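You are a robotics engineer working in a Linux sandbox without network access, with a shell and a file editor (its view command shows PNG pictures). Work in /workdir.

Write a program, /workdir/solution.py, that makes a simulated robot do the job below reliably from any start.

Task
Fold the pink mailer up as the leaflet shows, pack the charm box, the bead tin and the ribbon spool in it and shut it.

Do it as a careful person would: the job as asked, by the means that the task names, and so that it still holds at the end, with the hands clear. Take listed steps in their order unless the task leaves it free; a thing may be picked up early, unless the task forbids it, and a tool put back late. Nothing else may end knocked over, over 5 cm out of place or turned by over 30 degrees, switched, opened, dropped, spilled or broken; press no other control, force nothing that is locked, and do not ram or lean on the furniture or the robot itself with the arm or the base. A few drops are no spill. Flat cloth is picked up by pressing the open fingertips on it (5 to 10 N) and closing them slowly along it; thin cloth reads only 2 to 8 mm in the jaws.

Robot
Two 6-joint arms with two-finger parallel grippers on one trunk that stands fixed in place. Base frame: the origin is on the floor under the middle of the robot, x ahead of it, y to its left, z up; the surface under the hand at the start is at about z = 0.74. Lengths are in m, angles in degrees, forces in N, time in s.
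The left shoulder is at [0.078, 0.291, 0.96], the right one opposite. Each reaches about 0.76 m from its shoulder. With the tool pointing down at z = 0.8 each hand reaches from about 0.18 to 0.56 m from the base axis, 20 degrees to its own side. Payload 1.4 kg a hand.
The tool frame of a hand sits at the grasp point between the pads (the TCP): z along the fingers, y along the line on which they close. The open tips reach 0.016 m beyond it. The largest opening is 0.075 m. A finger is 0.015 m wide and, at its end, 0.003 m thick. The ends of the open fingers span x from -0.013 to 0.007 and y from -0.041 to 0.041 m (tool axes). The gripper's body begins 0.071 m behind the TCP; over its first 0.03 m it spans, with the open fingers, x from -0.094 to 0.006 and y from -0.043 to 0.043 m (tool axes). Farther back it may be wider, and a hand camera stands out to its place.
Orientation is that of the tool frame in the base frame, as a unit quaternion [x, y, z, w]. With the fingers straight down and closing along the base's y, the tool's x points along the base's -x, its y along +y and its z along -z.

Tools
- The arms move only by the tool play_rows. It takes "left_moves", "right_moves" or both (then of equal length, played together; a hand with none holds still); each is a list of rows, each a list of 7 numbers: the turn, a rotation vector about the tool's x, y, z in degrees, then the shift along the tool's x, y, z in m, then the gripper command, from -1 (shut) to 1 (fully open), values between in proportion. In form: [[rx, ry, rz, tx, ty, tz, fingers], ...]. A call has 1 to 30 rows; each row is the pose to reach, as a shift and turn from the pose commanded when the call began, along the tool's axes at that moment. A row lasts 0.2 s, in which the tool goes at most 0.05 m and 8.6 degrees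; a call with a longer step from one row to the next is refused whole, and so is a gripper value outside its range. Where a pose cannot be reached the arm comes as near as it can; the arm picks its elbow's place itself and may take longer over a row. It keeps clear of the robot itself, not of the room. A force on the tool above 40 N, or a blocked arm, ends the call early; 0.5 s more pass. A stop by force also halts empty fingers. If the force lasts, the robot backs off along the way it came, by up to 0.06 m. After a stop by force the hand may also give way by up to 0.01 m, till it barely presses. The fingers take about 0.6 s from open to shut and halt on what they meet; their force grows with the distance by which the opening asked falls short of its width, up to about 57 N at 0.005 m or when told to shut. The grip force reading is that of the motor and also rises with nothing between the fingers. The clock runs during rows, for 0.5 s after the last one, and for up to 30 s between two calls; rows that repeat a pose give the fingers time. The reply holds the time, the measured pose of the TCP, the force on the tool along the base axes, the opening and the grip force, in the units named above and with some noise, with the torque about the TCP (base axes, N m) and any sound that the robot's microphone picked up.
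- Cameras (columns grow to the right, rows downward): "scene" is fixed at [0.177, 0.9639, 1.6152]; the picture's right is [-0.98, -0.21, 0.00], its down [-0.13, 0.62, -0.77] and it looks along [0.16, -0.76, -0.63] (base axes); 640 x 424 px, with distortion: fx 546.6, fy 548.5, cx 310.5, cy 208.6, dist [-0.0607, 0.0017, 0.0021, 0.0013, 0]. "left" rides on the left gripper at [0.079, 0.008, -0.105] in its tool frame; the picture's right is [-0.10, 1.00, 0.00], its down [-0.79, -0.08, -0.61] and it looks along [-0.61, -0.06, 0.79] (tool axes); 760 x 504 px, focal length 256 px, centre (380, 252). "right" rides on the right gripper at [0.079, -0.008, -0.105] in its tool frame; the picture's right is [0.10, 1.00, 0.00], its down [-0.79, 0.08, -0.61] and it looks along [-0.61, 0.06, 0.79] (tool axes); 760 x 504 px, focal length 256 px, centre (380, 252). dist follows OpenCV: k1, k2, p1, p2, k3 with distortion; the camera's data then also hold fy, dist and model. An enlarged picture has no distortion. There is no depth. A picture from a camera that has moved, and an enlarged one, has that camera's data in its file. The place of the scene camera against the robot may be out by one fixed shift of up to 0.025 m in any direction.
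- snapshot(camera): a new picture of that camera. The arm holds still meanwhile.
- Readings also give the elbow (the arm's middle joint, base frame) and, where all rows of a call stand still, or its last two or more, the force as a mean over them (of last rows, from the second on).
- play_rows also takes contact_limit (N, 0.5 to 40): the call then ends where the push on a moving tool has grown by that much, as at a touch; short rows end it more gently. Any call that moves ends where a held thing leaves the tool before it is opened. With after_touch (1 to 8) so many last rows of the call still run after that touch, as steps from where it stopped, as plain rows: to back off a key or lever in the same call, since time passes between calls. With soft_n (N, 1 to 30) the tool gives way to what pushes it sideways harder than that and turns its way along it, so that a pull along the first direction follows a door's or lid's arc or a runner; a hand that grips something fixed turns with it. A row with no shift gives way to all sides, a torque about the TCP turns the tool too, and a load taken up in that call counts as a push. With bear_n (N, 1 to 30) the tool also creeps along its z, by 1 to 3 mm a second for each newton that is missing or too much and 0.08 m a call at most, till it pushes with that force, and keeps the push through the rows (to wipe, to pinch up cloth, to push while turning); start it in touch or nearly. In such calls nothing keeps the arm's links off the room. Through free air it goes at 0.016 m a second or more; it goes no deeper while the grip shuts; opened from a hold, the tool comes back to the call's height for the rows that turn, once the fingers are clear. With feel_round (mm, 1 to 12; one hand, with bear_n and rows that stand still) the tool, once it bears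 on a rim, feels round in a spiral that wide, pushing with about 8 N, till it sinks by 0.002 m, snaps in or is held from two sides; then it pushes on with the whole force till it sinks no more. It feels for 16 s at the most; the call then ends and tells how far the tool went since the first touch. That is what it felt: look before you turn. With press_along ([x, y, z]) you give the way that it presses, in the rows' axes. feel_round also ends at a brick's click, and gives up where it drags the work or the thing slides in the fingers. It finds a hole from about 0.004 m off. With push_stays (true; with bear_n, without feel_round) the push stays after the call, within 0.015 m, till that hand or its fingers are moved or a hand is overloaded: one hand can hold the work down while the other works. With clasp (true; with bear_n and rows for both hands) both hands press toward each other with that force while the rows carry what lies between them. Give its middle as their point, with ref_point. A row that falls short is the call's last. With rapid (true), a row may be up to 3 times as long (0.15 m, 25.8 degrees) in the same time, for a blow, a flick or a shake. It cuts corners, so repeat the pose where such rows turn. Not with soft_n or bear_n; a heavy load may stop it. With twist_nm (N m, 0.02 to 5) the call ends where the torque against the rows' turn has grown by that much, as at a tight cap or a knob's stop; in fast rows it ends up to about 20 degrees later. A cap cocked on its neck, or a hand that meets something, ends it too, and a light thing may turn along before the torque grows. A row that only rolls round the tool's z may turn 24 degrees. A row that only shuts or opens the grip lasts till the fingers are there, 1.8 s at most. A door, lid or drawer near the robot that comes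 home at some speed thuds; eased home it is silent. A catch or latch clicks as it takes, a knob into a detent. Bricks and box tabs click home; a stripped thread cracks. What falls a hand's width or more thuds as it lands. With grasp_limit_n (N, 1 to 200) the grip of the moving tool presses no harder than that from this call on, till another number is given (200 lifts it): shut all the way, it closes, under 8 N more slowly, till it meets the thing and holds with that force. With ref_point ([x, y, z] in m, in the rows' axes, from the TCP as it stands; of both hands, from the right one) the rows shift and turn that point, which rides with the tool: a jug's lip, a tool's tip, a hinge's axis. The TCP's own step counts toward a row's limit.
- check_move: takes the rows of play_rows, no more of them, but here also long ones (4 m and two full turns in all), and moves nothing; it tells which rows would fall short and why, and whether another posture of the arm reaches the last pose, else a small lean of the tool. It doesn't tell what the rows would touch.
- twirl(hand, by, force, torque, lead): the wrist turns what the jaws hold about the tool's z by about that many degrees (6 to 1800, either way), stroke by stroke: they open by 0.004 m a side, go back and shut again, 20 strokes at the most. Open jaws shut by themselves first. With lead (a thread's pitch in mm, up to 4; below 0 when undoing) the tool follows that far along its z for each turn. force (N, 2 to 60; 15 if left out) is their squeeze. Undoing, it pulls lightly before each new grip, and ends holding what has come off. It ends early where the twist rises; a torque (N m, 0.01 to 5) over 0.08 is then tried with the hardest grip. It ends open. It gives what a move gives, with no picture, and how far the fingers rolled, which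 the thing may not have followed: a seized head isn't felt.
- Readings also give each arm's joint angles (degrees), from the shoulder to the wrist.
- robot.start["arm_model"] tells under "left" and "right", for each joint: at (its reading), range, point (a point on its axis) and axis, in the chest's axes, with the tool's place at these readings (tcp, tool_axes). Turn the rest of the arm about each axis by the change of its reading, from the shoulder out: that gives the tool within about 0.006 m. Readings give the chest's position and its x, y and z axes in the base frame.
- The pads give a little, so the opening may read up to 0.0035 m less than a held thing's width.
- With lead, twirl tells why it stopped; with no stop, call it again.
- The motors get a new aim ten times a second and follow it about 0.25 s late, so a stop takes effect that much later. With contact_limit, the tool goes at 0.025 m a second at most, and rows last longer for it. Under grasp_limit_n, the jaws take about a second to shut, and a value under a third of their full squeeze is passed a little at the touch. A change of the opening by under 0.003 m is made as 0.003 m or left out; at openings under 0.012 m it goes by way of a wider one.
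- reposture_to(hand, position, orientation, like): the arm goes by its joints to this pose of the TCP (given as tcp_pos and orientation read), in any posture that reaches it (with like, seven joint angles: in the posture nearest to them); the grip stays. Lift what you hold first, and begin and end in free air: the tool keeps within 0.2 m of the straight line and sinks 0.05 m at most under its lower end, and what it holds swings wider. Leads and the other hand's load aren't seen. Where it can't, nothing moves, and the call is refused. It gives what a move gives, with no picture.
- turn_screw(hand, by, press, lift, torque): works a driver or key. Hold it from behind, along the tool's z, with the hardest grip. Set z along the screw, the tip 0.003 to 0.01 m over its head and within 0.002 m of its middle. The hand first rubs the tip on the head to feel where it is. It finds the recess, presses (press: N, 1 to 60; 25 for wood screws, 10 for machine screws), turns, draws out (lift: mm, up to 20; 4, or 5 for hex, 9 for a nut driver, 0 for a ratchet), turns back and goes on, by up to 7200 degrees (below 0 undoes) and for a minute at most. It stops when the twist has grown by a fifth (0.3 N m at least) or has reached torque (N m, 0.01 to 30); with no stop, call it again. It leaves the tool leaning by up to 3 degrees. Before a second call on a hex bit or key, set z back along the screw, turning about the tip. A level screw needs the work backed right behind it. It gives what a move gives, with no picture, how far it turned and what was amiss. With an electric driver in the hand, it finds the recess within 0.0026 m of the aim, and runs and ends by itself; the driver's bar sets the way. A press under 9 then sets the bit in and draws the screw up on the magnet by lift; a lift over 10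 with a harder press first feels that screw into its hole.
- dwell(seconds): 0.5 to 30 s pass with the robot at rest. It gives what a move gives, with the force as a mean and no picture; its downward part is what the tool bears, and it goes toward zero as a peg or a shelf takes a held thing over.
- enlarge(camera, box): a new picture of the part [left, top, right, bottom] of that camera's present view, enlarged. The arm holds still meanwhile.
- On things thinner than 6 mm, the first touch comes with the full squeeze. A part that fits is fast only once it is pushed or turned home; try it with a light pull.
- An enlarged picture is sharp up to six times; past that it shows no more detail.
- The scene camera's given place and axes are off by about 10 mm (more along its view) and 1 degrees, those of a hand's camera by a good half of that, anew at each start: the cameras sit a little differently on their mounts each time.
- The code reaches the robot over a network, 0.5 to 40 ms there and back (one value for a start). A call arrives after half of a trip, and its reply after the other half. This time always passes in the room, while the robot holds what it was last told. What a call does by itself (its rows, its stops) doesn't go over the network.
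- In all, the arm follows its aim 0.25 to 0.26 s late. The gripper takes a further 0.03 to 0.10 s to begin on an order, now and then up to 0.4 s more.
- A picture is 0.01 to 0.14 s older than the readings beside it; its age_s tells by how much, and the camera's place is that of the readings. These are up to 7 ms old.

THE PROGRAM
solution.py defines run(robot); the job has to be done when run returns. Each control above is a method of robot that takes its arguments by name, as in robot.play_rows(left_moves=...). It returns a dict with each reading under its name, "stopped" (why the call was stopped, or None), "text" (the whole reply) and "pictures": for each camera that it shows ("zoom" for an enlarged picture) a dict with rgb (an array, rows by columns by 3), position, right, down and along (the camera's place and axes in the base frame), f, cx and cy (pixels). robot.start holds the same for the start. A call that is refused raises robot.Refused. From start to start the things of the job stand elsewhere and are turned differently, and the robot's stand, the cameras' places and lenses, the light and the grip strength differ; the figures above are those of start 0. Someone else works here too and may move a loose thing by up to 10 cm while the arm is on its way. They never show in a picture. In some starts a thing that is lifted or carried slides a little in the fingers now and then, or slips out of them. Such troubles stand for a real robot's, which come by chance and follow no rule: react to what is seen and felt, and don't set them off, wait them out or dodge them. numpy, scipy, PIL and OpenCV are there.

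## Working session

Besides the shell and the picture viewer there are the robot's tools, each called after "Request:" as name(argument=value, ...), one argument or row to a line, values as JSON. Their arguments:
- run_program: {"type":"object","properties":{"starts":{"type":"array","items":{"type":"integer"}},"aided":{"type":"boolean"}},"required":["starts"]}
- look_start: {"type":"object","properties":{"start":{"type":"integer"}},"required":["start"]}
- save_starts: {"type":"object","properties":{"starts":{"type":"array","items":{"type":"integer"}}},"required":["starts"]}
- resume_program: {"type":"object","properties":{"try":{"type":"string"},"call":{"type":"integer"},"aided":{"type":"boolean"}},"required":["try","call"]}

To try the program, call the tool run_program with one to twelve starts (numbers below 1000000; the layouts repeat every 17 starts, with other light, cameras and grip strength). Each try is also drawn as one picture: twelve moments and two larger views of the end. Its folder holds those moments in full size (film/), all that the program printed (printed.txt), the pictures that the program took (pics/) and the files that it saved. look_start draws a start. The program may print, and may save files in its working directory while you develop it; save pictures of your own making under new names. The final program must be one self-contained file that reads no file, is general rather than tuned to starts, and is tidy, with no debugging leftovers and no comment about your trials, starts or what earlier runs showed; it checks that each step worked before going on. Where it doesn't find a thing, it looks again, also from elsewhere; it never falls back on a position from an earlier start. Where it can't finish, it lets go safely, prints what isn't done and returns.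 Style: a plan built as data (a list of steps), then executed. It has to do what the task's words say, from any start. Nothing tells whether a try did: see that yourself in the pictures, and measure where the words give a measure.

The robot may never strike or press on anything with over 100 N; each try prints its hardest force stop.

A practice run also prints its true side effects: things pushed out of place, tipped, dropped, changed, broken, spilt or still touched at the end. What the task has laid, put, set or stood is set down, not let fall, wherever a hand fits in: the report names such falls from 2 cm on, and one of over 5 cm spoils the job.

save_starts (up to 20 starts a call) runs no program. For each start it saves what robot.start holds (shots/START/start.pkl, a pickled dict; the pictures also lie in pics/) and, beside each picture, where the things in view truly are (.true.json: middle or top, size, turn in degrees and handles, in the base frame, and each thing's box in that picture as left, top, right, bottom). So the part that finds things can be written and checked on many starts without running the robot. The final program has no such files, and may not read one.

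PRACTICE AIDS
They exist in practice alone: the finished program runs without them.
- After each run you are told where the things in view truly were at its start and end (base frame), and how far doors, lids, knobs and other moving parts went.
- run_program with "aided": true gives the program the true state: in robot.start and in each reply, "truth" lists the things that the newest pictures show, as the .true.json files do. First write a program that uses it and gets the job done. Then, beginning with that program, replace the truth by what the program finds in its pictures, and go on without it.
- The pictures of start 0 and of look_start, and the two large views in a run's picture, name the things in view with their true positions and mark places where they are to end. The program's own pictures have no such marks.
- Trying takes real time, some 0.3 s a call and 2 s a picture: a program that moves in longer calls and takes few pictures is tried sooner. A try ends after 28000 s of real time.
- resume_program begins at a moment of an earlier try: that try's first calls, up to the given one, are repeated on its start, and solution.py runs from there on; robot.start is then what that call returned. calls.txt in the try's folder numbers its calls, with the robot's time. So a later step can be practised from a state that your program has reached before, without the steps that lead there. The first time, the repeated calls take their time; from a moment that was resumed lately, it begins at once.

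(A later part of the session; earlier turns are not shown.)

Request:
run_program(
  starts=[14,4,8,0],
  aided=true,
)

```text
start 14: the program ran to its end; ended at 623 s after 666 calls; force stops 0; side effects: none; picture: runs/084_start14/film.png
truly, at the start (base frame, m): pink mailer middle [0.275, -0.115, 0.741], turned -127.0 degrees; charm box middle [0.271, 0.158, 0.752], turned -84.0 degrees; pink mailer inside top [0.279, -0.117, 0.743], turned -127.0 degrees; bead tin middle [0.36, 0.162, 0.752], turned -98.0 degrees; ribbon spool middle [0.45, 0.165, 0.752], turned -73.0 degrees; pink mailer back wall middle [0.348, -0.169, 0.741], turned to -0.0 degrees (shut 90.0, open 0.0); pink mailer left outer wall middle [0.35, -0.015, 0.741], turned to -0.0 degrees (shut 90.0, open 0.0); pink mailer left back ear middle [0.416, -0.075, 0.741], turned to 0.0 degrees (shut 90.0, open 0.0); pink mailer front wall middle [0.203, -0.061, 0.741], turned to 0.0 degrees (shut 90.0, open 0.0); pink mailer left wall top middle [0.371, 0.013, 0.741], turned to 0.0 degrees (shut 90.0, open 0.0); pink mailer left front ear middle [0.273, 0.031, 0.741], turned to -0.0 degrees (shut 90.0, open 0.0); pink mailer right outer wall middle [0.201, -0.216, 0.741], turned to -0.0 degrees (shut 90.0, open 0.0); pink mailer right back ear middle [0.278, -0.262, 0.741], turned to 0.0 degrees (shut 90.0, open 0.0); pink mailer lid middle [0.42, -0.222, 0.741], turned to -0.0 degrees (shut 90.0, open 0.0); pink mailer left inner wall middle [0.391, 0.041, 0.741], turned to 0.0 degrees (shut 90.0, open 0.0); pink mailer left lid wing middle [0.483, -0.138, 0.741], turned to 0.0 degrees (shut 90.0, open 0.0)
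truly, at the end (base frame, m): pink mailer middle [0.336, -0.209, 0.741], turned -74.0 degrees; charm box middle [0.271, 0.158, 0.752], turned -84.0 degrees; pink mailer inside top [0.339, -0.208, 0.743], turned -74.0 degrees; bead tin middle [0.36, 0.162, 0.752], turned -98.0 degrees; ribbon spool middle [0.45, 0.165, 0.752], turned -73.0 degrees; pink mailer left lid wing middle [0.396, -0.082, 0.856], turned to 0.8 degrees (shut 90.0, open 0.0); pink mailer right inner wall middle [0.364, -0.309, 0.808], turned to 67.5 degrees (shut 90.0, open 0.0); pink mailer right lid wing middle [0.455, -0.284, 0.855], turned to 0.1 degrees (shut 90.0, open 0.0); pink mailer right wall top middle [0.372, -0.337, 0.794], turned to 41.5 degrees (shut 90.0, open 0.0); pink mailer tuck flap middle [0.464, -0.172, 0.93], turned to 0.0 degrees (shut 90.0, open 0.0); pink mailer right front ear middle [0.327, -0.306, 0.774], turned to 89.1 degrees (shut 90.0, open 0.0); pink mailer left front ear middle [0.278, -0.136, 0.773], turned to 98.4 degrees (shut 90.0, open 0.0); pink mailer lid middle [0.426, -0.183, 0.855], turned to -20.6 degrees (shut 90.0, open 0.0); pink mailer left back ear middle [0.348, -0.117, 0.775], turned to 100.9 degrees (shut 90.0, open 0.0); pink mailer right outer wall middle [0.367, -0.318, 0.766], turned to 51.0 degrees (shut 90.0, open 0.0); pink mailer right back ear middle [0.396, -0.285, 0.775], turned to 89.6 degrees (shut 90.0, open 0.0)
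truly, parts that move: pink mailer back wall turns from 90 (shut) to 0 (open) degrees: -0 at the start, -0 to 146.8 on the way, 82.7 at the end; pink mailer left outer wall turns from 90 (shut) to 0 (open) degrees: -0 at the start, -0 to 1.1 on the way, 0.5 at the end; pink mailer left back ear turns from 90 (shut) to 0 (open) degrees: 0 at the start, -24.9 to 172 on the way, 100.9 at the end; pink mailer front wall turns from 90 (shut) to 0 (open) degrees: 0 at the start, 0 to 146.6 on the way, 85.8 at the end; pink mailer left wall top turns from 90 (shut) to 0 (open) degrees: 0 at the start, 0 to 0.2 on the way, 0.2 at the end; pink mailer left front ear turns from 90 (shut) to 0 (open) degrees: -0 at the start, -23.9 to 168.3 on the way, 98.4 at the end; pink mailer right outer wall turns from 90 (shut) to 0 (open) degrees: -0 at the start, -0 to 90.7 on the way, 51 at the end; pink mailer right back ear turns from 90 (shut) to 0 (open) degrees: 0 at the start, -24.9 to 171.7 on the way, 89.6 at the end
Could not stand both walls upright. Not done: roll the right side wall over and lock it; roll the left side wall over and lock it; pack the charm box; pack the bead tin; pack the ribbon spool; fold th

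start 4: the program ran to its end; ended at 892 s after 921 calls; force stops 0; side effects: order tray was pushed out of place; picture: runs/084_start4/film.png
truly, at the start (base frame, m): pink mailer middle [0.441, -0.286, 0.741], turned -119.0 degrees; charm box middle [0.458, 0.046, 0.752], turned -83.0 degrees; pink mailer inside top [0.444, -0.288, 0.743], turned -119.0 degrees; bead tin middle [0.548, 0.051, 0.752], turned -97.0 degrees; ribbon spool middle [0.638, 0.056, 0.752], turned -72.0 degrees; pink mailer front wall middle [0.362, -0.242, 0.741], turned to 0.0 degrees (shut 90.0, open 0.0); pink mailer right front ear middle [0.307, -0.345, 0.741], turned to -0.0 degrees (shut 90.0, open 0.0); pink mailer left front ear middle [0.419, -0.141, 0.741], turned to -0.0 degrees (shut 90.0, open 0.0); pink mailer right outer wall middle [0.381, -0.395, 0.741], turned to -0.0 degrees (shut 90.0, open 0.0); pink mailer left outer wall middle [0.501, -0.176, 0.741], turned to -0.0 degrees (shut 90.0, open 0.0); pink mailer right wall top middle [0.364, -0.426, 0.741], turned to 0.0 degrees (shut 90.0, open 0.0); pink mailer left wall top middle [0.518, -0.146, 0.741], turned to 0.0 degrees (shut 90.0, open 0.0); pink mailer right inner wall middle [0.348, -0.456, 0.741], turned to 0.0 degrees (shut 90.0, open 0.0); pink mailer back wall middle [0.52, -0.329, 0.741], turned to -0.0 degrees (shut 90.0, open 0.0); pink mailer right back ear middle [0.463, -0.431, 0.741], turned to 0.0 degrees (shut 90.0, open 0.0); pink mailer left inner wall middle [0.534, -0.116, 0.741], turned to 0.0 degrees (shut 90.0, open 0.0)
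truly, at the end (base frame, m): pink mailer middle [0.482, -0.135, 0.741], turned -99.0 degrees; pink mailer left wall top middle [0.496, -0.046, 0.804], turned to 93.9 degrees (shut 90.0, open 0.0); pink mailer right wall top middle [0.467, -0.224, 0.805], turned to 81.5 degrees (shut 90.0, open 0.0); pink mailer left lid wing middle [0.496, -0.054, 0.779], turned to 89.0 degrees (shut 90.0, open 0.0); pink mailer left front ear middle [0.464, -0.041, 0.772], turned to 89.5 degrees (shut 90.0, open 0.0); pink mailer left outer wall middle [0.497, -0.043, 0.773], turned to 89.6 degrees (shut 90.0, open 0.0); pink mailer right lid wing middle [0.469, -0.216, 0.779], turned to 89.0 degrees (shut 90.0, open 0.0); pink mailer left inner wall middle [0.496, -0.05, 0.773], turned to 85.4 degrees (shut 90.0, open 0.0); pink mailer right outer wall middle [0.466, -0.227, 0.773], turned to 89.6 degrees (shut 90.0, open 0.0); pink mailer right inner wall middle [0.468, -0.22, 0.775], turned to 97.8 degrees (shut 90.0, open 0.0); pink mailer lid middle [0.482, -0.135, 0.802], turned to 91.3 degrees (shut 90.0, open 0.0); pink mailer front wall middle [0.423, -0.125, 0.773], turned to 89.3 degrees (shut 90.0, open 0.0); pink mailer tuck flap middle [0.426, -0.126, 0.772], turned to 88.3 degrees (shut 90.0, open 0.0); pink mailer back wall middle [0.539, -0.144, 0.773], turned to 91.0 degrees (shut 90.0, open 0.0); order tray middle [0.672, 0.052, 0.744], turned -66.0 degrees
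truly, parts that move: pink mailer front wall turns from 90 (shut) to 0 (open) degrees: 0 at the start, 0 to 145.6 on the way, 89.3 at the end; pink mailer right front ear turns from 90 (shut) to 0 (open) degrees: -0 at the start, -21.1 to 172 on the way, 89.5 at the end; pink mailer left front ear turns from 90 (shut) to 0 (open) degrees: -0 at the start, -21.1 to 169.2 on the way, 89.5 at the end; pink mailer right outer wall turns from 90 (shut) to 0 (open) degrees: -0 at the start, -0 to 90.6 on the way, 89.6 at the end; pink mailer left outer wall turns from 90 (shut) to 0 (open) degrees: -0 at the start, -0 to 90.7 on the way, 89.6 at the end; pink mailer right wall top turns from 90 (shut) to 0 (open) degrees: 0 at the start, 0 to 98.7 on the way, 81.5 at the end; pink mailer left wall top turns from 90 (shut) to 0 (open) degrees: 0 at the start, -0.1 to 98.8 on the way, 93.9 at the end; pink mailer right inner wall turns from 90 (shut) to 0 (open) degrees: 0 at the start, 0 to 109.6 on the way, 97.8 at the end
The mailer is folded, packed and shut.

start 8: the program ran to its end; ended at 667 s after 702 calls; force stops 3, the hardest at 47 N; side effects: none; picture: runs/084_start8/film.png
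truly, at the start (base frame, m): pink mailer middle [0.428, -0.105, 0.741], turned -65.0 degrees; charm box middle [0.355, 0.253, 0.752], turned -90.0 degrees; pink mailer inside top [0.432, -0.103, 0.743], turned -65.0 degrees; bead tin middle [0.445, 0.246, 0.752], turned -104.0 degrees; ribbon spool middle [0.535, 0.24, 0.752], turned -79.0 degrees; pink mailer left front ear middle [0.298, -0.038, 0.741], turned to -0.0 degrees (shut 90.0, open 0.0); pink mailer front wall middle [0.347, -0.144, 0.741], turned to 0.0 degrees (shut 90.0, open 0.0); pink mailer left outer wall middle [0.375, 0.008, 0.741], turned to -0.0 degrees (shut 90.0, open 0.0); pink mailer left wall top middle [0.36, 0.039, 0.741], turned to 0.0 degrees (shut 90.0, open 0.0); pink mailer left inner wall middle [0.346, 0.07, 0.741], turned to 0.0 degrees (shut 90.0, open 0.0); order tray middle [0.445, 0.246, 0.744], turned -94.0 degrees; pink mailer left back ear middle [0.46, 0.038, 0.741], turned to 0.0 degrees (shut 90.0, open 0.0); pink mailer right front ear middle [0.397, -0.248, 0.741], turned to -0.0 degrees (shut 90.0, open 0.0); pink mailer back wall middle [0.511, -0.066, 0.741], turned to -0.0 degrees (shut 90.0, open 0.0); pink mailer right outer wall middle [0.482, -0.218, 0.741], turned to -0.0 degrees (shut 90.0, open 0.0); pink mailer right wall top middle [0.497, -0.25, 0.741], turned to 0.0 degrees (shut 90.0, open 0.0)
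truly, at the end (base frame, m): pink mailer middle [0.356, -0.191, 0.741], turned -82.0 degrees; charm box middle [0.355, 0.253, 0.752], turned -90.0 degrees; pink mailer inside top [0.36, -0.19, 0.743], turned -82.0 degrees; bead tin middle [0.445, 0.246, 0.752], turned -104.0 degrees; ribbon spool middle [0.535, 0.24, 0.752], turned -79.0 degrees; pink mailer right lid wing middle [0.444, -0.285, 0.86], turned to 0.1 degrees (shut 90.0, open 0.0); pink mailer left lid wing middle [0.415, -0.076, 0.86], turned to -0.1 degrees (shut 90.0, open 0.0); pink mailer tuck flap middle [0.455, -0.177, 0.941], turned to 0.0 degrees (shut 90.0, open 0.0); pink mailer right wall top middle [0.368, -0.28, 0.806], turned to 69.8 degrees (shut 90.0, open 0.0); pink mailer lid middle [0.43, -0.18, 0.859], turned to -18.8 degrees (shut 90.0, open 0.0); pink mailer right front ear middle [0.334, -0.285, 0.773], turned to 89.5 degrees (shut 90.0, open 0.0); pink mailer right inner wall middle [0.367, -0.275, 0.776], turned to 106.9 degrees (shut 90.0, open 0.0); pink mailer right outer wall middle [0.369, -0.283, 0.773], turned to 89.7 degrees (shut 90.0, open 0.0); pink mailer left front ear middle [0.309, -0.111, 0.773], turned to 99.5 degrees (shut 90.0, open 0.0); pink mailer left back ear middle [0.376, -0.101, 0.771], turned to 99.2 degrees (shut 90.0, open 0.0); pink mailer left wall top middle [0.334, -0.032, 0.742], turned to 0.3 degrees (shut 90.0, open 0.0)
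truly, parts that move: pink mailer left front ear turns from 90 (shut) to 0 (open) degrees: -0 at the start, -22.9 to 170.2 on the way, 99.5 at the end; pink mailer front wall turns from 90 (shut) to 0 (open) degrees: 0 at the start, 0 to 146.2 on the way, 86.7 at the end; pink mailer left outer wall turns from 90 (shut) to 0 (open) degrees: -0 at the start, -0 to 1.2 on the way, 0.2 at the end; pink mailer left wall top turns from 90 (shut) to 0 (open) degrees: 0 at the start, 0 to 0.3 on the way, 0.3 at the end; pink mailer left inner wall turns from 90 (shut) to 0 (open) degrees: 0 at the start, 0 to 0.1 on the way, 0.1 at the end; pink mailer left back ear turns from 90 (shut) to 0 (open) degrees: 0 at the start, -21.6 to 169.3 on the way, 99.2 at the end; pink mailer right front ear turns from 90 (shut) to 0 (open) degrees: -0 at the start, -22.9 to 172 on the way, 89.5 at the end; pink mailer back wall turns from 90 (shut) to 0 (open) degrees: -0 at the start, -0 to 145.6 on the way, 91.3 at the end
Could not roll the right side wall over and lock it. Not done: roll the right side wall over and lock it; roll the left side wall over and lock it; pack the charm box; pack the bead tin; pack the ribb

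start 0: the program ran to its end; ended at 859 s after 946 calls; force stops 0; side effects: none; picture: runs/084_start0/film.png
truly, at the start (base frame, m): pink mailer middle [0.296, -0.156, 0.741], turned -98.0 degrees; charm box middle [0.282, 0.217, 0.752], turned -81.0 degrees; pink mailer inside top [0.3, -0.157, 0.743], turned -98.0 degrees; bead tin middle [0.372, 0.225, 0.752], turned -95.0 degrees; ribbon spool middle [0.461, 0.233, 0.752], turned -70.0 degrees; pink mailer left outer wall middle [0.313, -0.033, 0.741], turned to -0.0 degrees (shut 90.0, open 0.0); pink mailer left front ear middle [0.223, -0.03, 0.741], turned to -0.0 degrees (shut 90.0, open 0.0); order tray middle [0.372, 0.225, 0.744], turned -85.0 degrees; pink mailer left wall top middle [0.317, 0.002, 0.741], turned to 0.0 degrees (shut 90.0, open 0.0); pink mailer front wall middle [0.207, -0.145, 0.741], turned to 0.0 degrees (shut 90.0, open 0.0); pink mailer left inner wall middle [0.322, 0.036, 0.741], turned to 0.0 degrees (shut 90.0, open 0.0); pink mailer left back ear middle [0.4, -0.053, 0.741], turned to 0.0 degrees (shut 90.0, open 0.0); pink mailer back wall middle [0.386, -0.168, 0.741], turned to -0.0 degrees (shut 90.0, open 0.0); pink mailer right front ear middle [0.192, -0.26, 0.741], turned to -0.0 degrees (shut 90.0, open 0.0); pink mailer right outer wall middle [0.28, -0.28, 0.741], turned to -0.0 degrees (shut 90.0, open 0.0); pink mailer left lid wing middle [0.489, -0.076, 0.741], turned to 0.0 degrees (shut 90.0, open 0.0)
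truly, at the end (base frame, m): pink mailer middle [0.481, -0.091, 0.741], turned -101.0 degrees; ribbon spool middle [0.442, -0.125, 0.751], turned -169.0 degrees; pink mailer right wall top middle [0.465, -0.179, 0.805], turned to 81.3 degrees (shut 90.0, open 0.0); pink mailer left wall top middle [0.498, -0.002, 0.804], turned to 93.8 degrees (shut 90.0, open 0.0); pink mailer right lid wing middle [0.465, -0.171, 0.788], turned to 88.8 degrees (shut 90.0, open 0.0); pink mailer left lid wing middle [0.495, -0.009, 0.788], turned to 88.8 degrees (shut 90.0, open 0.0); pink mailer right outer wall middle [0.464, -0.183, 0.773], turned to 89.6 degrees (shut 90.0, open 0.0); pink mailer right inner wall middle [0.465, -0.176, 0.775], turned to 97.9 degrees (shut 90.0, open 0.0); pink mailer left outer wall middle [0.498, 0.001, 0.773], turned to 89.6 degrees (shut 90.0, open 0.0); pink mailer right front ear middle [0.432, -0.173, 0.772], turned to 89.5 degrees (shut 90.0, open 0.0); pink mailer lid middle [0.483, -0.091, 0.811], turned to 83.6 degrees (shut 90.0, open 0.0); pink mailer tuck flap middle [0.426, -0.08, 0.789], turned to 95.1 degrees (shut 90.0, open 0.0); pink mailer front wall middle [0.423, -0.08, 0.773], turned to 89.5 degrees (shut 90.0, open 0.0); pink mailer back wall middle [0.539, -0.101, 0.773], turned to 90.2 degrees (shut 90.0, open 0.0); order tray middle [0.372, 0.225, 0.744], turned -85.0 degrees; heart block middle [0.46, -0.535, 0.756], turned -82.0 degrees
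truly, parts that move: pink mailer left outer wall turns from 90 (shut) to 0 (open) degrees: -0 at the start, -0 to 90.7 on the way, 89.6 at the end; pink mailer left front ear turns from 90 (shut) to 0 (open) degrees: -0 at the start, -22.9 to 169 on the way, 89.5 at the end; pink mailer left wall top turns from 90 (shut) to 0 (open) degrees: 0 at the start, -0.1 to 98.8 on the way, 93.8 at the end; pink mailer front wall turns from 90 (shut) to 0 (open) degrees: 0 at the start, 0 to 146.2 on the way, 89.5 at the end; pink mailer left inner wall turns from 90 (shut) to 0 (open) degrees: 0 at the start, 0 to 107.2 on the way, 85.5 at the end; pink mailer left back ear turns from 90 (shut) to 0 (open) degrees: 0 at the start, -20.2 to 170.5 on the way, 89.5 at the end; pink mailer back wall turns from 90 (shut) to 0 (open) degrees: -0 at the start, -0 to 145.1 on the way, 90.2 at the end; pink mailer right front ear turns from 90 (shut) to 0 (open) degrees: -0 at the start, -22.9 to 172 on the way, 89.5 at the end
Could not press the lid home. Not done: press the lid home.
```

```bash
cd /workdir; cat > sm.sh <<'EOF'
#!/bin/bash
# summary of a log
grep -E "^==|Trouble|seen|CRASH|!|q[01]\.|misfit|find_|Could" /workdir/runs/$1/log.txt | cut -c1-${W:-200}
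EOF
chmod +x sm.sh; ./sm.sh 084_start4
```

```text
== find the mailer #1 call 0 t=0
   find_blank (0.460,-0.285,-30.0) 0.85
   calibrate (0.435,-0.285,-28.8) misfit 0.80
   calibrate (0.435,-0.285,-28.8) misfit 1.00
  seen (0.436,-0.285,-28.7)  q0.96 0s ERR 1.3,0.5,0.0 
== find the tray #1 call 105 t=82
107 find_tray:18     l[-310 347 263] e[1 1 0] f[0.4 0.1 -0.1] w60.0 |-1,-0,0 t0 
   find_tray (0.550,0.050,3.0) 0.79
  seen (0.436,-0.285,-28.8)  q0.97 0s ERR 0.9,1.0,-0.0 
== slide the blank between the hands #1 call 112 t=91
  seen (0.366,-0.246,-22.8)  q0.97 0s ERR 0.6,0.0,-0.1 
== pry the front of the blank up #1 call 127 t=106
Trouble as it went to pry the front of the blank up: left hand would fall short: row 12 (row 12: the arm would meet the other arm; short by 0.01 m and 1.0 degrees; no clear posture reaches the last po
  seen (0.365,-0.245,-22.9)  q0.98 0s ERR 0.1,0.4,-0.2 
== pry the front of the blank up #2 call 161 t=135
Trouble as it went to pry the front of the blank up: left hand would fall short: row 12 (row 12: the arm would meet the other arm; short by 0.005 m and 0.0 degrees; no clear posture reaches the last p
  seen (0.364,-0.245,-22.9)  q0.97 0s ERR -0.4,0.6,-0.2 
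== pry the front of the blank up #3 call 195 t=164
  seen (0.367,-0.244,-24.4) BW=17 TIP=17 q0.97 0s ERR 0.0,0.6,-0.0 
== start the back crease #1 call 226 t=195
  seen (0.368,-0.243,-24.5) BW=49 TIP=49 q0.92 0s ERR -0.0,1.2,-0.1 
== fold the front wall up #1 call 252 t=230
  seen (0.372,-0.170,-65.5) FW=86 BW=44 q0.95 1s ERR 0.3,-0.6,0.0 RFE=10 LFE=7
== fold the back wall up #1 call 276 t=267
  seen (0.372,-0.169,-65.7) FW=70 BW=44 LFE=-5 q0.86 0s ERR -0.9,0.6,-0.0 RFE=12
  seen (0.371,-0.170,-66.2) FW=65 BW=79 LID=-17 LFE=-6 LBE=-4 q0.92 1s ERR 1.4,-1.7,-0.2 FW=-7 RFE=13 RBE=5
== turn the mailer square to the robot #1 call 315 t=317
  seen (0.373,-0.250,-8.8) FW=69 BW=74 LID=-18 LFE=-9 LBE=-6 RBE=-5 q0.93 0s ERR 1.2,1.2,-0.1 RFE=8
== fold the right ears in #1 call 334 t=335
  seen (0.373,-0.249,-9.0) FW=83 BW=73 LID=-18 LFE=-9 LBE=-6 RBE=-5 q0.94 0s ERR -0.0,1.8,0.2 RFE=7
  seen (0.373,-0.249,-9.0) FW=83 BW=66 LID=-19 LFE=-9 LBE=-7 RBE=99 q0.95 0s ERR -0.4,1.2,0.0 RFE=6
  seen (0.375,-0.248,-8.3) FW=85 BW=66 LID=-18 LFE=-9 LBE=-6 RFE=100 RBE=97 q0.97 0s ERR -0.2,1.3,-0.2 
== fold the left ears in #1 call 381 t=402
  seen (0.354,-0.250,-2.7) FW=83 BW=65 LID=-18 LFE=-9 LBE=-5 RFE=101 RBE=95 q0.97 0s ERR -0.1,-0.6,-0.1 
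  seen (0.353,-0.251,-3.0) FW=86 BW=62 LID=-18 LFE=-12 LBE=101 RFE=100 RBE=94 q0.96 0s ERR -1.5,-2.0,-0.2 
  seen (0.353,-0.250,-2.9) FW=85 BW=62 LID=-18 LFE=100 LBE=99 RFE=99 RBE=94 q0.99 0s ERR -1.4,-0.3,-0.2 
== stand both walls upright #1 call 428 t=463
  seen (0.350,-0.253,-2.7) FW=95 BW=62 LID=-17 LFE=99 LBE=102 RFE=99 RBE=94 q0.98 0s ERR -2.0,-3.6,0.2 
  seen (0.364,-0.251,4.1) FW=90 BW=79 LID=-17 LFE=100 LBE=102 RFE=97 RBE=95 q0.99 1s ERR -0.5,-0.7,-0.0 
== roll the right side wall over and lock it #1 call 463 t=500
  seen (0.364,-0.247,3.7) FW=91 BW=91 LID=-19 LFE=100 LBE=102 RFE=98 RBE=96 q0.91 0s ERR 0.8,2.4,0.1 
    ! 517 stopped in row 3 (right hand): the held thing left the tool; the commanded pose is now the measured one
    ! 521 stopped in row 3 (right hand): the held thing left the tool; the commanded pose is now the measured one
    ! 525 stopped in row 4 (right hand): the held thing left the tool; the commanded pose is now the measured one
    ! 531 heard: click, click
  seen (0.356,-0.247,2.7) FW=91 BW=90 LID=-19 LFE=100 LBE=101 q0.90 0s ERR -0.1,-0.2,0.2 
== roll the left side wall over and lock it #1 call 547 t=566
  seen (0.356,-0.251,2.7) FW=92 BW=89 LID=-18 LFE=99 LBE=102 q0.97 0s ERR -1.3,-2.9,0.1 
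    ! 601 stopped in row 3 (left hand): the held thing left the tool; the commanded pose is now the measured one
    ! 605 stopped in row 2 (left hand): the held thing left the tool; the commanded pose is now the measured one
    ! 611 stopped in row 2 (left hand): the held thing left the tool; the commanded pose is now the measured one
    ! 613 heard: click, click
  seen (0.369,-0.186,-2.6) FW=93 BW=85 LID=-13 q0.85 1s ERR -0.7,-0.8,-0.1 BW=-6 LID=7
== bring the box to the tray #1 call 629 t=632
  seen (0.329,-0.160,-11.6) FW=91 BW=88 LID=-17 q0.95 0s ERR -0.2,-1.2,0.4 
== pack the charm box #1 call 652 t=651
   charm box q0.92 (0.455,0.048,7.2)  true tilt 0 inbox [77 227 4] err [3 1 0]
   bead tin q0.99 (0.544,0.053,-2.8)  true tilt 0 inbox [164 251 4] err [2 1 0]
   ribbon spool q0.96 (0.634,0.058,-2.8)  true tilt 0 inbox [250 275 4] err [2 1 0]
   charm box q0.90 (0.453,0.047,7.2)  true tilt 0 inbox [76 227 4] err [1 0 0]
  seen (0.327,-0.162,-12.0) FW=90 BW=90 LID=-16 q0.90 0s ERR -2.0,-3.8,-0.1 
   charm box q0.72 (0.336,-0.109,-102.0) [-2 54] true tilt 0 inbox [-3 53 3] err [-1 -2 0]
  seen (0.329,-0.160,-11.5) FW=91 BW=89 LID=-19 LLW=-5 q0.97 0s ERR -0.0,-1.5,0.2 
== pack the bead tin #1 call 690 t=686
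   bead tin q0.99 (0.544,0.053,-2.8)  true tilt 0 inbox [165 249 4] err [2 2 0]
   ribbon spool q0.96 (0.634,0.059,-2.8)  true tilt 0 inbox [252 272 4] err [2 2 0]
   bead tin q0.95 (0.543,0.052,-23.2)  true tilt 0 inbox [166 250 4] err [2 1 0]
  seen (0.327,-0.162,-11.9) FW=90 BW=90 LID=-16 LLW=-5 q0.91 0s ERR -2.0,-3.8,-0.1 
   bead tin q0.86 (0.328,-0.154,-101.9) [-0 8] true tilt 0 inbox [0 8 4] err [-3 -3 -1]
   charm box q0.74 (0.336,-0.106,-101.9) [-2 57] true tilt 0 inbox [-3 54 3] err [-1 -0 0]
  seen (0.330,-0.160,-11.7) FW=90 BW=89 LID=-19 LLW=-6 q0.96 0s ERR 0.7,-0.9,0.0 LLW=-5
== pack the ribbon spool #1 call 728 t=721
   ribbon spool q0.96 (0.635,0.058,-2.9)  true tilt 0 inbox [252 272 4] err [3 1 0]
   ribbon spool q0.96 (0.634,0.057,-22.8)  true tilt 0 inbox [253 273 4] err [2 -0 0]
  seen (0.330,-0.160,-11.7) FW=90 BW=90 LID=-20 LLW=-6 q0.96 0s ERR 0.6,-0.7,-0.0 LLW=-6
== pack the ribbon spool #2 call 755 t=746
   ribbon spool q0.97 (0.554,0.054,-2.9)  true tilt 0 inbox [173 252 4] err [4 1 0]
   ribbon spool q0.96 (0.551,0.054,-25.3)  true tilt 0 inbox [173 252 4] err [1 1 0]
  seen (0.327,-0.162,-11.9) FW=89 BW=90 LID=-16 LLW=-6 q0.91 0s ERR -1.8,-3.4,-0.0 LLW=-6
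   ribbon spool q0.97 (0.317,-0.211,-101.9) [-0 -50] true tilt 0 inbox [-0 -50 3] err [-2 -3 0]
   charm box q0.70 (0.335,-0.110,-107.9) [-3 53] true tilt 0 inbox [-3 54 3] err [-2 -4 0]
   bead tin q0.86 (0.328,-0.154,-101.9) [-1 8] true tilt 0 inbox [0 8 4] err [-3 -2 -1]
  seen (0.330,-0.160,-11.6) FW=90 BW=90 LID=-20 LLW=-7 q0.97 0s ERR 0.8,-1.3,0.1 LLW=-6
== bring the box between the hands #1 call 793 t=779
  seen (0.332,-0.084,12.5) FW=90 BW=89 LID=-19 LLW=-6 q0.94 0s ERR 0.2,-1.1,-0.2 LLW=-5
== fold the lid's wings in #1 call 816 t=798
  seen (0.331,-0.080,12.3) FW=93 BW=90 LLW=-4 q0.98 0s ERR 0.2,3.2,-0.4 
  seen (0.472,-0.134,-10.7) FW=93 BW=91 LID=27 LLW=86 RLW=84 q0.97 1s ERR -0.8,1.0,0.1 
== tuck the flap in #1 call 849 t=839
  seen (0.472,-0.134,-10.8) FW=93 BW=90 LID=28 LLW=86 RLW=83 q0.92 0s ERR -2.6,1.7,0.7 LWT=-6 LIW=5
    ! 901 stopped in row 1 (right hand): the held thing left the tool; the commanded pose is now the measured one
  seen (0.476,-0.132,-9.3) FW=90 BW=91 LID=91 TF=84 q0.99 1s ERR 0.1,2.3,0.2 LWT=-13 LIW=14 RLW=-6
```

```bash
cd /workdir; ./sm.sh 084_start8 | grep -v "^  seen.*ERR [-0-9.,]* $" | tail -n +3
```

```text
   calibrate (0.437,-0.112,24.4) misfit 0.88
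   calibrate (0.437,-0.112,24.4) misfit 0.85
== find the tray #1 call 105 t=83
107 find_tray:18     l[59 291 218] e[2 1 1] f[0.2 0.1 0.6] w60.0 |2,-1,-0 t0 
   find_tray (0.460,0.235,-3.0) 0.72
== slide the blank between the hands #1 call 112 t=87
== slide the blank between the hands #2 call 127 t=103
== slide the blank between the hands #3 call 142 t=118
== pry the front of the blank up #1 call 157 t=131
== pry the front of the blank up #2 call 188 t=160
== start the back crease #1 call 219 t=188
== fold the front wall up #1 call 245 t=223
  seen (0.377,-0.125,-65.2) FW=84 BW=45 LFE=-4 q0.97 1s ERR 0.5,-3.0,0.2 LFE=6 RFE=9
== fold the back wall up #1 call 269 t=257
  seen (0.377,-0.124,-65.3) FW=69 BW=45 LFE=-8 q0.92 0s ERR -0.5,-2.7,0.1 RFE=9
  seen (0.378,-0.125,-65.4) FW=71 BW=79 LID=-17 LFE=-9 LBE=-6 q0.90 1s ERR 0.9,-2.2,-0.0 RFE=7
== turn the mailer square to the robot #1 call 308 t=307
== fold the right ears in #1 call 327 t=325
  seen (0.370,-0.195,-8.1) FW=83 BW=64 LID=-22 LFE=-10 LBE=-8 RFE=-10 RBE=101 q0.90 0s ERR -1.7,-1.5,0.0 RBE=6
== fold the left ears in #1 call 374 t=390
== stand both walls upright #1 call 421 t=450
== roll the right side wall over and lock it #1 call 456 t=484
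    ! 506 stopped in row 3 (right hand): the held thing left the tool; the commanded pose is now the measured one
    ! 512 stopped in row 3 (right hand): the held thing left the tool; the commanded pose is now the measured one
    ! 516 stopped in row 2 (right hand): the held thing left the tool; the commanded pose is now the measured one
  seen (0.358,-0.190,3.6) FW=90 BW=91 LID=-20 LFE=102 LBE=102 RFE=96 RBE=96 ROW=90 RWT=80 RIW=109 q0.88 2s ERR -1.3,-0.3,-0.1 RFE=6 RWT=11 RBE=7
== roll the right side wall over and lock it #2 call 586 t=575
  seen (0.361,-0.190,4.7) FW=90 BW=90 LID=-19 LFE=101 LBE=101 RFE=96 RBE=96 ROW=90 RWT=80 RIW=110 q0.99 0s ERR -2.1,2.0,0.0 RFE=6 RWT=10 RBE=7
    ! 608 stopped in row 2 (right hand): the force on the tool passed its limit at 46 N (the readings are from after the stop); the commanded pose is now the measured one
Trouble as it went to roll the right side wall over and lock it: stopped in row 2 (right hand): the force on the tool passed its limit at 46 N (the readings are from after the stop); the commanded pos
  seen (0.362,-0.193,6.5) FW=90 BW=90 LID=-18 LFE=101 LBE=101 RFE=83 RBE=98 ROW=90 RWT=80 RIW=109 q0.99 1s ERR -1.8,-0.1,0.0 RFE=-6 RWT=11 RBE=8
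== roll the right side wall over and lock it #3 call 624 t=606
  seen (0.364,-0.192,7.5) FW=90 BW=90 LID=-18 LFE=101 LBE=101 RFE=83 RBE=98 ROW=91 RWT=80 RIW=109 q0.99 0s ERR -1.9,2.0,0.2 RFE=-7 RWT=10 RBE=8
    ! 650 stopped in row 2 (right hand): the force on the tool passed its limit at 47 N (the readings are from after the stop); the commanded pose is now the measured one
Trouble as it went to roll the right side wall over and lock it: stopped in row 2 (right hand): the force on the tool passed its limit at 47 N (the readings are from after the stop); the commanded pos
  seen (0.359,-0.195,4.9) FW=91 BW=90 LID=-18 LFE=101 LBE=101 RFE=98 RBE=98 ROW=90 RWT=75 RIW=115 q0.99 1s ERR -2.2,0.2,0.0 RFE=8 RWT=5 RIW=7 RBE=8
== roll the right side wall over and lock it #4 call 666 t=638
  seen (0.363,-0.195,5.6) FW=90 BW=90 LID=-18 LFE=101 LBE=101 RFE=98 RBE=98 ROW=90 RWT=74 RIW=115 q0.98 0s ERR -1.8,1.9,0.1 RFE=8 RWT=5 RIW=7 RBE=8
    ! 686 stopped in row 2 (right hand): the force on the tool passed its limit at 42 N (the readings are from after the stop); the commanded pose is now the measured one
Trouble as it went to roll the right side wall over and lock it: stopped in row 2 (right hand): the force on the tool passed its limit at 42 N (the readings are from after the stop); the commanded pos
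  seen (0.361,-0.197,7.2) FW=90 BW=90 LID=-17 LFE=101 LBE=100 RFE=99 RBE=102 ROW=90 RWT=77 RIW=112 q0.99 1s ERR -2.5,0.0,-0.1 RFE=10 RWT=7 RIW=5 RBE=12
Could not roll the right side wall over and lock it. Not done: roll the right side wall over and lock it; roll the left side wall over and lock it; pack the charm box; pack the bead tin; pack the ribb
```

```bash
cd /workdir; awk '/== roll the right side wall over and lock it #1/,/lock it #3/' runs/084_start8/log.txt | cut -c1-170 | tail -n +10
```

```text
474 raise_side:258   l[69 76 139] e[4 -1 6] f[0.1 0.2 1.1] w2.2 |-6,2,-0 t9 BW=83
476 raise_side:259   r[-3 -210 5] e[3 1 2] f[0.1 0.6 -0] w0.0 |-6,2,-0 t9 
478 raise_side:260   l[74 70 118] e[-1 -3 -2] f[0.4 -1.7 -0.7] w2.4 |-4,2,-0 t0 BW=90 ROW=6 RWT=3 RIW=3 LID=-18
480 raise_side:261   l[74 70 115] e[-1 -3 0] f[0.3 -1.3 -8] w2.4 |-4,2,-0 t0 
482 raise_side:264   r[0 -107 99] e[0 1 0] f[-0.1 2 -1.3] w0.0 |-4,2,-0 t0 ROW=80 RWT=6 RIW=5
484 roll_side:275    r[4 -120 79] e[3 -7 0] f[-0.1 0.1 0.3] w34.0 |-4,2,-0 t0 ROW=83 RWT=4 RIW=3
486 roll_side:277    r[1 -99 78] e[6 -5 0] f[0.3 4.7 -3.3] w33.8 |-4,2,-0 t0 ROW=91 RWT=14 RIW=10
488 roll_side:277    r[1 -91 73] e[6 -4 0] f[0.2 4.1 -5.6] w34.0 |-3,2,-1 t0 RWT=34
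490 roll_side:277    r[1 -84 62] e[6 -6 4] f[-1.2 1.9 -6.2] w34.2 |-3,2,-1 t0 RWT=66
492 roll_side:277    r[-2 -85 50] e[9 -5 7] f[-0.5 1.1 -8.4] w34.3 |-3,2,-1 t0 RWT=94
494 roll_side:277    r[-2 -81 63] e[8 -5 2] f[0.3 1.1 -2.3] w34.0 |-3,2,-1 t0 RFE=99 RWT=75 RIW=5
496 latch_side:282   r[-2 -70 65] e[2 -2 1] f[-0.3 1.3 -1.8] w46.1 |-3,2,-1 t0 RWT=81
498 latch_side:282   r[-3 -69 41] e[3 -3 3] f[-0.7 1 -2.1] w46.1 |-3,2,-1 t0 RFE=95 RWT=99 RIW=23
500 latch_side:282   r[-4 -73 27] e[4 -3 3] f[-0.6 0.5 -2.1] w38.2 |-3,2,-1 t0 RIW=43
502 latch_side:282   r[-5 -74 13] e[5 -2 3] f[-0.1 -0.3 -1.2] w38.2 |-3,2,-1 t0 RFE=93 RIW=52 RBE=94
504 latch_side:282   r[-5 -77 13] e[5 -1 3] f[-0.4 -0.3 2.4] w32.5 |-4,2,-1 t0 RIW=58
    ! 506 stopped in row 3 (right hand): the held thing left the tool; the commanded pose is now the measured one
508 latch_side:284   r[-5 -79 12] e[5 -2 4] f[-0.3 -0.5 2] w27.7 |-3,2,-1 t0 RFE=90 ROW=89 RWT=84 RIW=78 RBE=90
510 latch_side:284   r[-4 -82 13] e[4 -2 5] f[-0.8 -0.4 4] w23.5 |-3,2,-1 t0 RIW=80
    ! 512 stopped in row 3 (right hand): the held thing left the tool; the commanded pose is now the measured one
514 latch_side:284   r[-4 -84 13] e[5 -2 5] f[-1 -0.5 4.1] w17.3 |-3,2,-1 t0 RWT=75 RIW=96
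    ! 516 stopped in row 2 (right hand): the held thing left the tool; the commanded pose is now the measured one
518 latch_side:286   r[-6 -86 18] e[6 -2 4] f[0.2 -0.4 1.3] w12.2 |-5,2,-1 t3 RWT=70 RIW=107
520 latch_side:287   r[-5 -88 17] e[5 -2 4] f[-0.3 -0.4 2.6] w9.4 |-5,2,-1 t3 RIW=111
522 latch_side:290   r[-7 -89 13] e[7 -2 3] f[0.5 -0.2 -4] w9.4 |-5,2,-1 t0 LID=-21
524 latch_side:290   r[-7 -89 12] e[7 -1 4] f[-0 -0.2 -6.4] w9.4 |-5,2,-1 t0 
526 latch_side:290   r[-8 -89 8] e[8 -1 8] f[-1.3 -0.4 -7.1] w9.4 |-5,2,-1 t0 
528 latch_side:291   r[-7 -88 9] e[-1 -1 0] f[-0.3 -0.2 0.5] w9.4 |-5,2,-1 t0 
530 latch_side:296   r[-7 -88 9] e[-1 -1 0] f[-0.2 -0.2 0.1] w14.3 |-5,2,-1 t0 RIW=108
532 latch_side:286   r[-1 -88 22] e[1 0 -1] f[0.5 -0.1 -1.3] w14.3 |-5,2,-1 t0 
534 latch_side:287   r[-1 -89 22] e[1 -2 -1] f[0.9 -0 -2.6] w9.4 |-5,2,-1 t0 RIW=111
536 latch_side:290   r[-1 -89 18] e[1 -1 -2] f[1.3 0 -8.5] w9.5 |-4,1,-1 t0 
538 latch_side:290   r[-1 -89 14] e[1 -1 2] f[-0.2 -0.1 -7.8] w9.4 |-4,1,-1 t0 
540 latch_side:290   r[-3 -89 10] e[3 -1 6] f[-1.6 -0.3 -7.5] w9.4 |-4,1,-1 t0 
542 latch_side:291   r[-1 -88 10] e[-2 -1 0] f[-0.4 -0.3 1] w9.4 |-4,1,-1 t0 
544 latch_side:296   r[-1 -88 9] e[-1 -1 0] f[-0.5 -0.4 1.3] w14.5 |-4,1,-1 t0 RIW=108
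546 latch_side:286   r[-1 -88 21] e[1 0 0] f[0.5 -0.2 -1.4] w14.5 |-4,1,-1 t0 
548 latch_side:287   r[0 -89 21] e[0 -1 0] f[0.6 -0.1 -1.8] w8.8 |-4,1,-1 t0 RIW=110
550 latch_side:290   r[-1 -89 20] e[1 -1 -4] f[2.4 0.2 -12.1] w8.8 |-4,1,-1 t0 
552 latch_side:290   r[-1 -90 20] e[1 -1 -4] f[2.3 0.3 -15.6] w8.8 |-4,1,-1 t0 
554 latch_side:290   r[-2 -90 20] e[2 -1 -4] f[2.3 0.3 -20.3] w8.8 |-4,1,-1 t0 
556 latch_side:291   r[-1 -89 21] e[-1 -1 -1] f[0.2 -0.2 -0.7] w8.8 |-4,1,-1 t0 
558 latch_side:296   r[1 -89 22] e[-2 -1 -2] f[0.3 -0.1 -1.9] w13.8 |-4,1,-1 t0 
560 latch_side:286   r[1 -89 23] e[-1 1 -2] f[0.5 -0 -2.1] w13.8 |-4,1,-1 t0 
562 latch_side:287   r[1 -89 23] e[-1 -1 -2] f[0.7 -0 -2.6] w8.7 |-4,1,-1 t0 LLW=-0
564 latch_side:290   r[1 -89 22] e[-1 -1 -6] f[2.5 0.3 -12.9] w8.7 |-4,1,-1 t0 
566 latch_side:290   r[0 -90 22] e[0 -1 -6] f[2.6 0.3 -16.9] w8.7 |-4,1,-1 t0 
568 latch_side:290   r[0 -90 22] e[0 0 -6] f[2.8 0.4 -22.4] w8.7 |-4,1,-1 t0 
570 latch_side:291   r[1 -89 23] e[-1 -1 -1] f[0.2 0 -1.1] w8.7 |-4,1,-1 t0 
572 latch_side:296   r[2 -89 24] e[-2 -1 -2] f[0.8 0 -2.7] w13.8 |-4,1,-1 t0 
574 latch_side:297   r[2 -89 24] e[-2 -1 -2] f[0.8 0 -3.1] w39.8 |-4,1,-1 t0 
576 latch_side:298   r[11 -89 103] e[1 -1 -1] f[0.3 -0.1 -0.7] w39.8 |-5,1,-1 t0 
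578 fold_side:247    l[73 68 117] e[-1 -1 -3] f[0.7 -1.6 -1.2] w2.4 |-5,1,-1 t0 
580 fold_side:247    l[76 69 113] e[-4 -1 2] f[-0.3 0 0.3] w40.3 |-5,1,-1 t0 
582 fold_side:247    l[82 160 143] e[1 2 4] f[0.1 1.2 1.9] w40.3 |-4,1,-1 t0 
  seen (0.358,-0.190,3.6) FW=90 BW=91 LID=-20 LFE=102 LBE=102 RFE=96 RBE=96 ROW=90 RWT=80 RIW=109 q0.88 2s ERR -1.3,-0.3,-0.1 RFE=6 RWT=11 RBE=7
== roll the right side wall over and lock it #2 call 586 t=575
588 fold_side:230    l[88 152 137] e[-2 -2 5] f[-0.6 0.7 0.7] w40.3 r[-94 -253 214] e[-1 -1 0] f[-0 -0.1 -0.8] w39.8 |1,-0,0 t0 
591 fold_side:230    l[79 73 109] e[-2 -2 5] f[-0.1 0.1 1.5] w40.3 |1,-0,0 t0 
593 fold_side:230    l[79 71 109] e[-2 -1 5] f[-0.4 0.8 0.8] w2.4 |4,-1,1 t0 
595 fold_side:231    l[78 72 107] e[-2 -2 8] f[-0.2 0.5 -6.6] w2.4 |5,-1,1 t0 
597 fold_side:233    l[76 73 107] e[-3 -3 8] f[-0.3 0.1 -7] w2.4 |5,-1,1 t0 LID=-19
599 fold_side:236    r[-28 -166 280] e[1 1 -1] f[0.3 0.1 -0.7] w39.8 |5,-2,1 t0 
  seen (0.361,-0.190,4.7) FW=90 BW=90 LID=-19 LFE=101 LBE=101 RFE=96 RBE=96 ROW=90 RWT=80 RIW=110 q0.99 0s ERR -2.1,2.0,0.0 RFE=6 RWT=10 RBE=7
602 fold_side:240    r[-1 -74 99] e[1 2 1] f[0.1 0.2 -0.1] w45.7 |2,-2,-0 t0 
604 latch_side:282   r[-4 -64 71] e[5 -8 -5] f[2.2 1.2 -5.6] w45.7 |3,-2,0 t0 
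606 latch_side:282   r[-6 -65 63] e[6 -7 -19] f[8.2 2.2 -27.5] w45.4 |3,-2,0 t0 RIW=108
    ! 608 stopped in row 2 (right hand): the force on the tool passed its limit at 46 N (the readings are from after the stop); the commanded pose is now the measured one
608 latch_side:282   r[-4 -68 67] e[0 0 0] f[0 0 0] w38.4 |3,-2,0 t0 
Trouble as it went to roll the right side wall over and lock it: stopped in row 2 (right hand): the force on the tool passed its limit at 46 N (the readings are from afte
610 stand_off:176    r[-4 -67 67] e[0 0 0] f[0.1 -0 -0.2] w38.4 |3,-2,0 t0 
612 stand_off:176    r[-3 -63 67] e[-2 -4 -1] f[-0.2 -0.9 0.3] w53.2 |4,-4,1 t0 
614 stand_off:176    r[-26 -68 168] e[0 0 5] f[-1 -0.3 3.5] w53.4 |3,-4,1 t0 
616 stand_off:176    l[73 69 110] e[0 0 0] f[0 0.4 0.3] w2.4 |3,-4,1 t0 
618 stand_off:176    l[74 69 110] e[-1 0 0] f[-0 0.1 0.1] w17.3 |3,-4,1 t0 
620 stand_off:176    l[77 125 175] e[2 0 5] f[-0.2 1 1.5] w17.3 |3,-3,2 t0 
  seen (0.362,-0.193,6.5) FW=90 BW=90 LID=-18 LFE=101 LBE=101 RFE=83 RBE=98 ROW=90 RWT=80 RIW=109 q0.99 1s ERR -1.8,-0.1,0.0 RFE=-6 RWT=11 RBE=8
== roll the right side wall over and lock it #3 call 624 t=606
```

```bash
cd /workdir; awk '/== roll the right side wall over and lock it #1/,/roll the left/' runs/084_start4/log.txt | cut -c1-170 | tail -n +13; ./sm.sh 084_start14 | awk '/== roll the right/,0'
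```

```text
487 raise_side:261   l[72 70 115] e[0 -3 0] f[0.3 -0.9 -8.3] w2.3 |-5,1,-0 t0 
489 raise_side:264   r[-1 -105 99] e[1 -1 1] f[-0.7 1.1 0.2] w0.0 |-5,1,-0 t0 ROW=81 RWT=6 RIW=5
491 roll_side:275    r[4 -119 80] e[3 -7 -1] f[0.3 0.6 -0.5] w34.0 |-5,1,-0 t0 RWT=4 RIW=3
493 roll_side:277    r[0 -99 77] e[7 -5 2] f[0.6 5.2 -3.9] w33.6 |-4,1,-1 t0 ROW=91 RWT=15 RIW=10
495 roll_side:277    r[0 -89 69] e[7 -6 4] f[0.1 3.7 -4.6] w34.0 |-4,1,-1 t0 RWT=44
497 roll_side:277    r[-1 -84 58] e[7 -6 7] f[-0.8 2.4 -5.1] w34.0 |-4,1,-1 t0 RWT=80
499 roll_side:277    r[-7 -81 47] e[13 -9 11] f[-0.2 0.6 -6.7] w34.2 |-4,1,-1 t0 RFE=95 RWT=99 RIW=16
501 roll_side:277    r[-4 -78 60] e[11 -7 6] f[-0.2 0.5 0.1] w34.2 |-5,1,-1 t0 RWT=83 RIW=8
503 latch_side:282   r[-4 -69 62] e[4 -2 4] f[-0.5 1.3 -0.3] w46.2 |-5,1,-1 t0 RWT=86 BW=91
505 latch_side:282   r[-5 -69 42] e[5 -3 2] f[0.3 1.1 -4.6] w46.2 |-5,1,-1 t0 RWT=99 RIW=23
507 latch_side:282   r[-6 -73 26] e[6 -3 4] f[-0.8 0.8 -1.3] w38.4 |-5,1,-1 t0 RIW=45 RBE=96
509 latch_side:282   r[-7 -74 13] e[6 -2 3] f[-0.3 -0.1 -0.4] w38.4 |-5,1,-1 t0 RFE=93 RIW=53
511 latch_side:282   r[-5 -75 13] e[5 -3 3] f[-0.5 -0.2 2.6] w34.0 |-5,2,-1 t0 RIW=57 RBE=94
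513 latch_side:284   r[-5 -78 13] e[5 -3 3] f[-0.3 -0.3 1.9] w28.3 |-5,2,-1 t0 RFE=90 RWT=92 RIW=68 RBE=91
515 latch_side:284   r[-5 -80 14] e[5 -3 3] f[0.2 -0.4 1] w21.7 |-5,2,-1 t0 ROW=89 RWT=83 RIW=84
    ! 517 stopped in row 3 (right hand): the held thing left the tool; the commanded pose is now the measured one
519 latch_side:284   r[-1 -85 17] e[1 -1 1] f[0.7 -0.2 -1.2] w19.2 |-5,2,-1 t0 RWT=74 RIW=98
    ! 521 stopped in row 3 (right hand): the held thing left the tool; the commanded pose is now the measured one
523 latch_side:286   r[-3 -87 18] e[3 -1 3] f[0.1 -0.1 1] w11.2 |-6,2,-1 t0 RWT=70 RIW=108
    ! 525 stopped in row 4 (right hand): the held thing left the tool; the commanded pose is now the measured one
527 latch_side:287   r[-3 -88 19] e[3 -2 2] f[0.3 -0.3 0.2] w9.3 |-7,1,-1 t0 
529 latch_side:290   r[-4 -88 16] e[3 -2 -1] f[1.3 -0.3 -7.8] w9.3 |-7,1,-1 t0 RWT=77 RIW=104 LID=-20
    ! 531 heard: click, click
531 latch_side:290   r[-4 -88 15] e[4 -2 1] f[0.9 -0.3 -10.5] w9.3 |-7,1,-1 t0 RWT=80 RIW=100
533 latch_side:291   r[-3 -88 16] e[-1 0 -1] f[0.2 0.1 -1] w9.3 |-7,1,-1 t0 
535 latch_side:297   r[-5 -87 15] e[0 -1 0] f[0.1 -0.1 -0.4] w40.5 |-7,1,-1 t0 
537 latch_side:298   r[4 -88 94] e[3 0 1] f[0 -0.1 0.3] w40.5 |-7,1,-1 t0 
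539 fold_side:247    l[70 70 118] e[0 -2 -3] f[0.9 -2.2 -0.4] w2.3 |-8,1,-1 t0 
541 fold_side:247    l[70 68 114] e[0 -1 1] f[0.6 -0.9 0] w40.3 |-8,1,-1 t0 
543 fold_side:247    l[79 161 141] e[3 1 6] f[-0.1 0.9 0.8] w40.3 |-8,1,-1 t0 
  seen (0.356,-0.247,2.7) FW=91 BW=90 LID=-19 LFE=100 LBE=101 q0.90 0s ERR -0.1,-0.2,0.2 
== roll the left side wall over and lock it #1 call 547 t=566
== roll the right side wall over and lock it #1 call 516 t=517
  seen (0.364,-0.195,4.8) FW=92 BW=91 LID=-19 LFE=101 LBE=105 RFE=99 RBE=103 q0.99 0s ERR -0.0,1.4,0.1 LBE=5
    ! 574 stopped in row 3 (right hand): the held thing left the tool; the commanded pose is now the measured one
    ! 590 stopped in row 5 (right hand): the held thing left the tool; the commanded pose is now the measured one
  seen (0.362,-0.195,7.1) FW=87 BW=81 LID=-19 LFE=101 LBE=104 RFE=95 RBE=89 ROW=50 RWT=55 RIW=106 q0.95 2s ERR -0.7,0.4,0.2 RIW=38 RWT=14 RFE=6
== roll the right side wall over and lock it #2 call 644 t=608
Trouble as it went to roll the right side wall over and lock it: the mailer has been moved
  seen (0.341,-0.208,15.8) FW=87 BW=82 LID=-19 LFE=101 LBE=102 RFE=90 RBE=92 ROW=52 RWT=32 RIW=82 q0.99 1s ERR -0.7,0.5,0.1 RIW=15 RWT=-10
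== stand both walls upright #2 call 651 t=617
Trouble as it went to stand both walls upright: right hand would fall short: row 10, 11, 12, 13, 14, 15, 16, 17 (row 10: joint 6 at its end (1 is at the shoulder); short by 0.02 m and 6.0 degrees; no 
  seen (0.340,-0.208,15.8) FW=88 BW=81 LID=-19 LFE=101 LBE=102 RFE=90 RBE=92 ROW=52 RWT=31 RIW=83 q0.98 0s ERR -1.1,1.0,0.0 RIW=15 RWT=-10
== stand both walls upright #3 call 656 t=619
Trouble as it went to stand both walls upright: right hand would fall short: row 9, 10, 11, 12, 13, 14, 15, 16, 17, 18, 19 (row 9: joint 6 at its end (1 is at the shoulder); short by 0.004 m and 1.0 d
  seen (0.340,-0.208,15.8) FW=87 BW=81 LID=-19 LFE=101 LBE=102 RFE=90 RBE=92 ROW=52 RWT=31 RIW=83 q0.99 0s ERR -1.2,0.7,0.0 RIW=16 RWT=-11
== stand both walls upright #4 call 661 t=621
Trouble as it went to stand both walls upright: right hand would fall short: row 9, 10, 11, 12, 13, 14, 15, 16, 17, 18, 19 (row 9: joint 6 at its end (1 is at the shoulder); short by 0.004 m and 1.0 d
  seen (0.340,-0.208,15.8) FW=88 BW=81 LID=-19 LFE=101 LBE=102 RFE=90 RBE=92 ROW=52 RWT=30 RIW=83 q0.98 0s ERR -1.2,0.8,0.0 RIW=16 RWT=-11
Could not stand both walls upright. Not done: roll the right side wall over and lock it; roll the left side wall over and lock it; pack the charm box; pack the bead tin; pack the ribbon spool; fold th
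```

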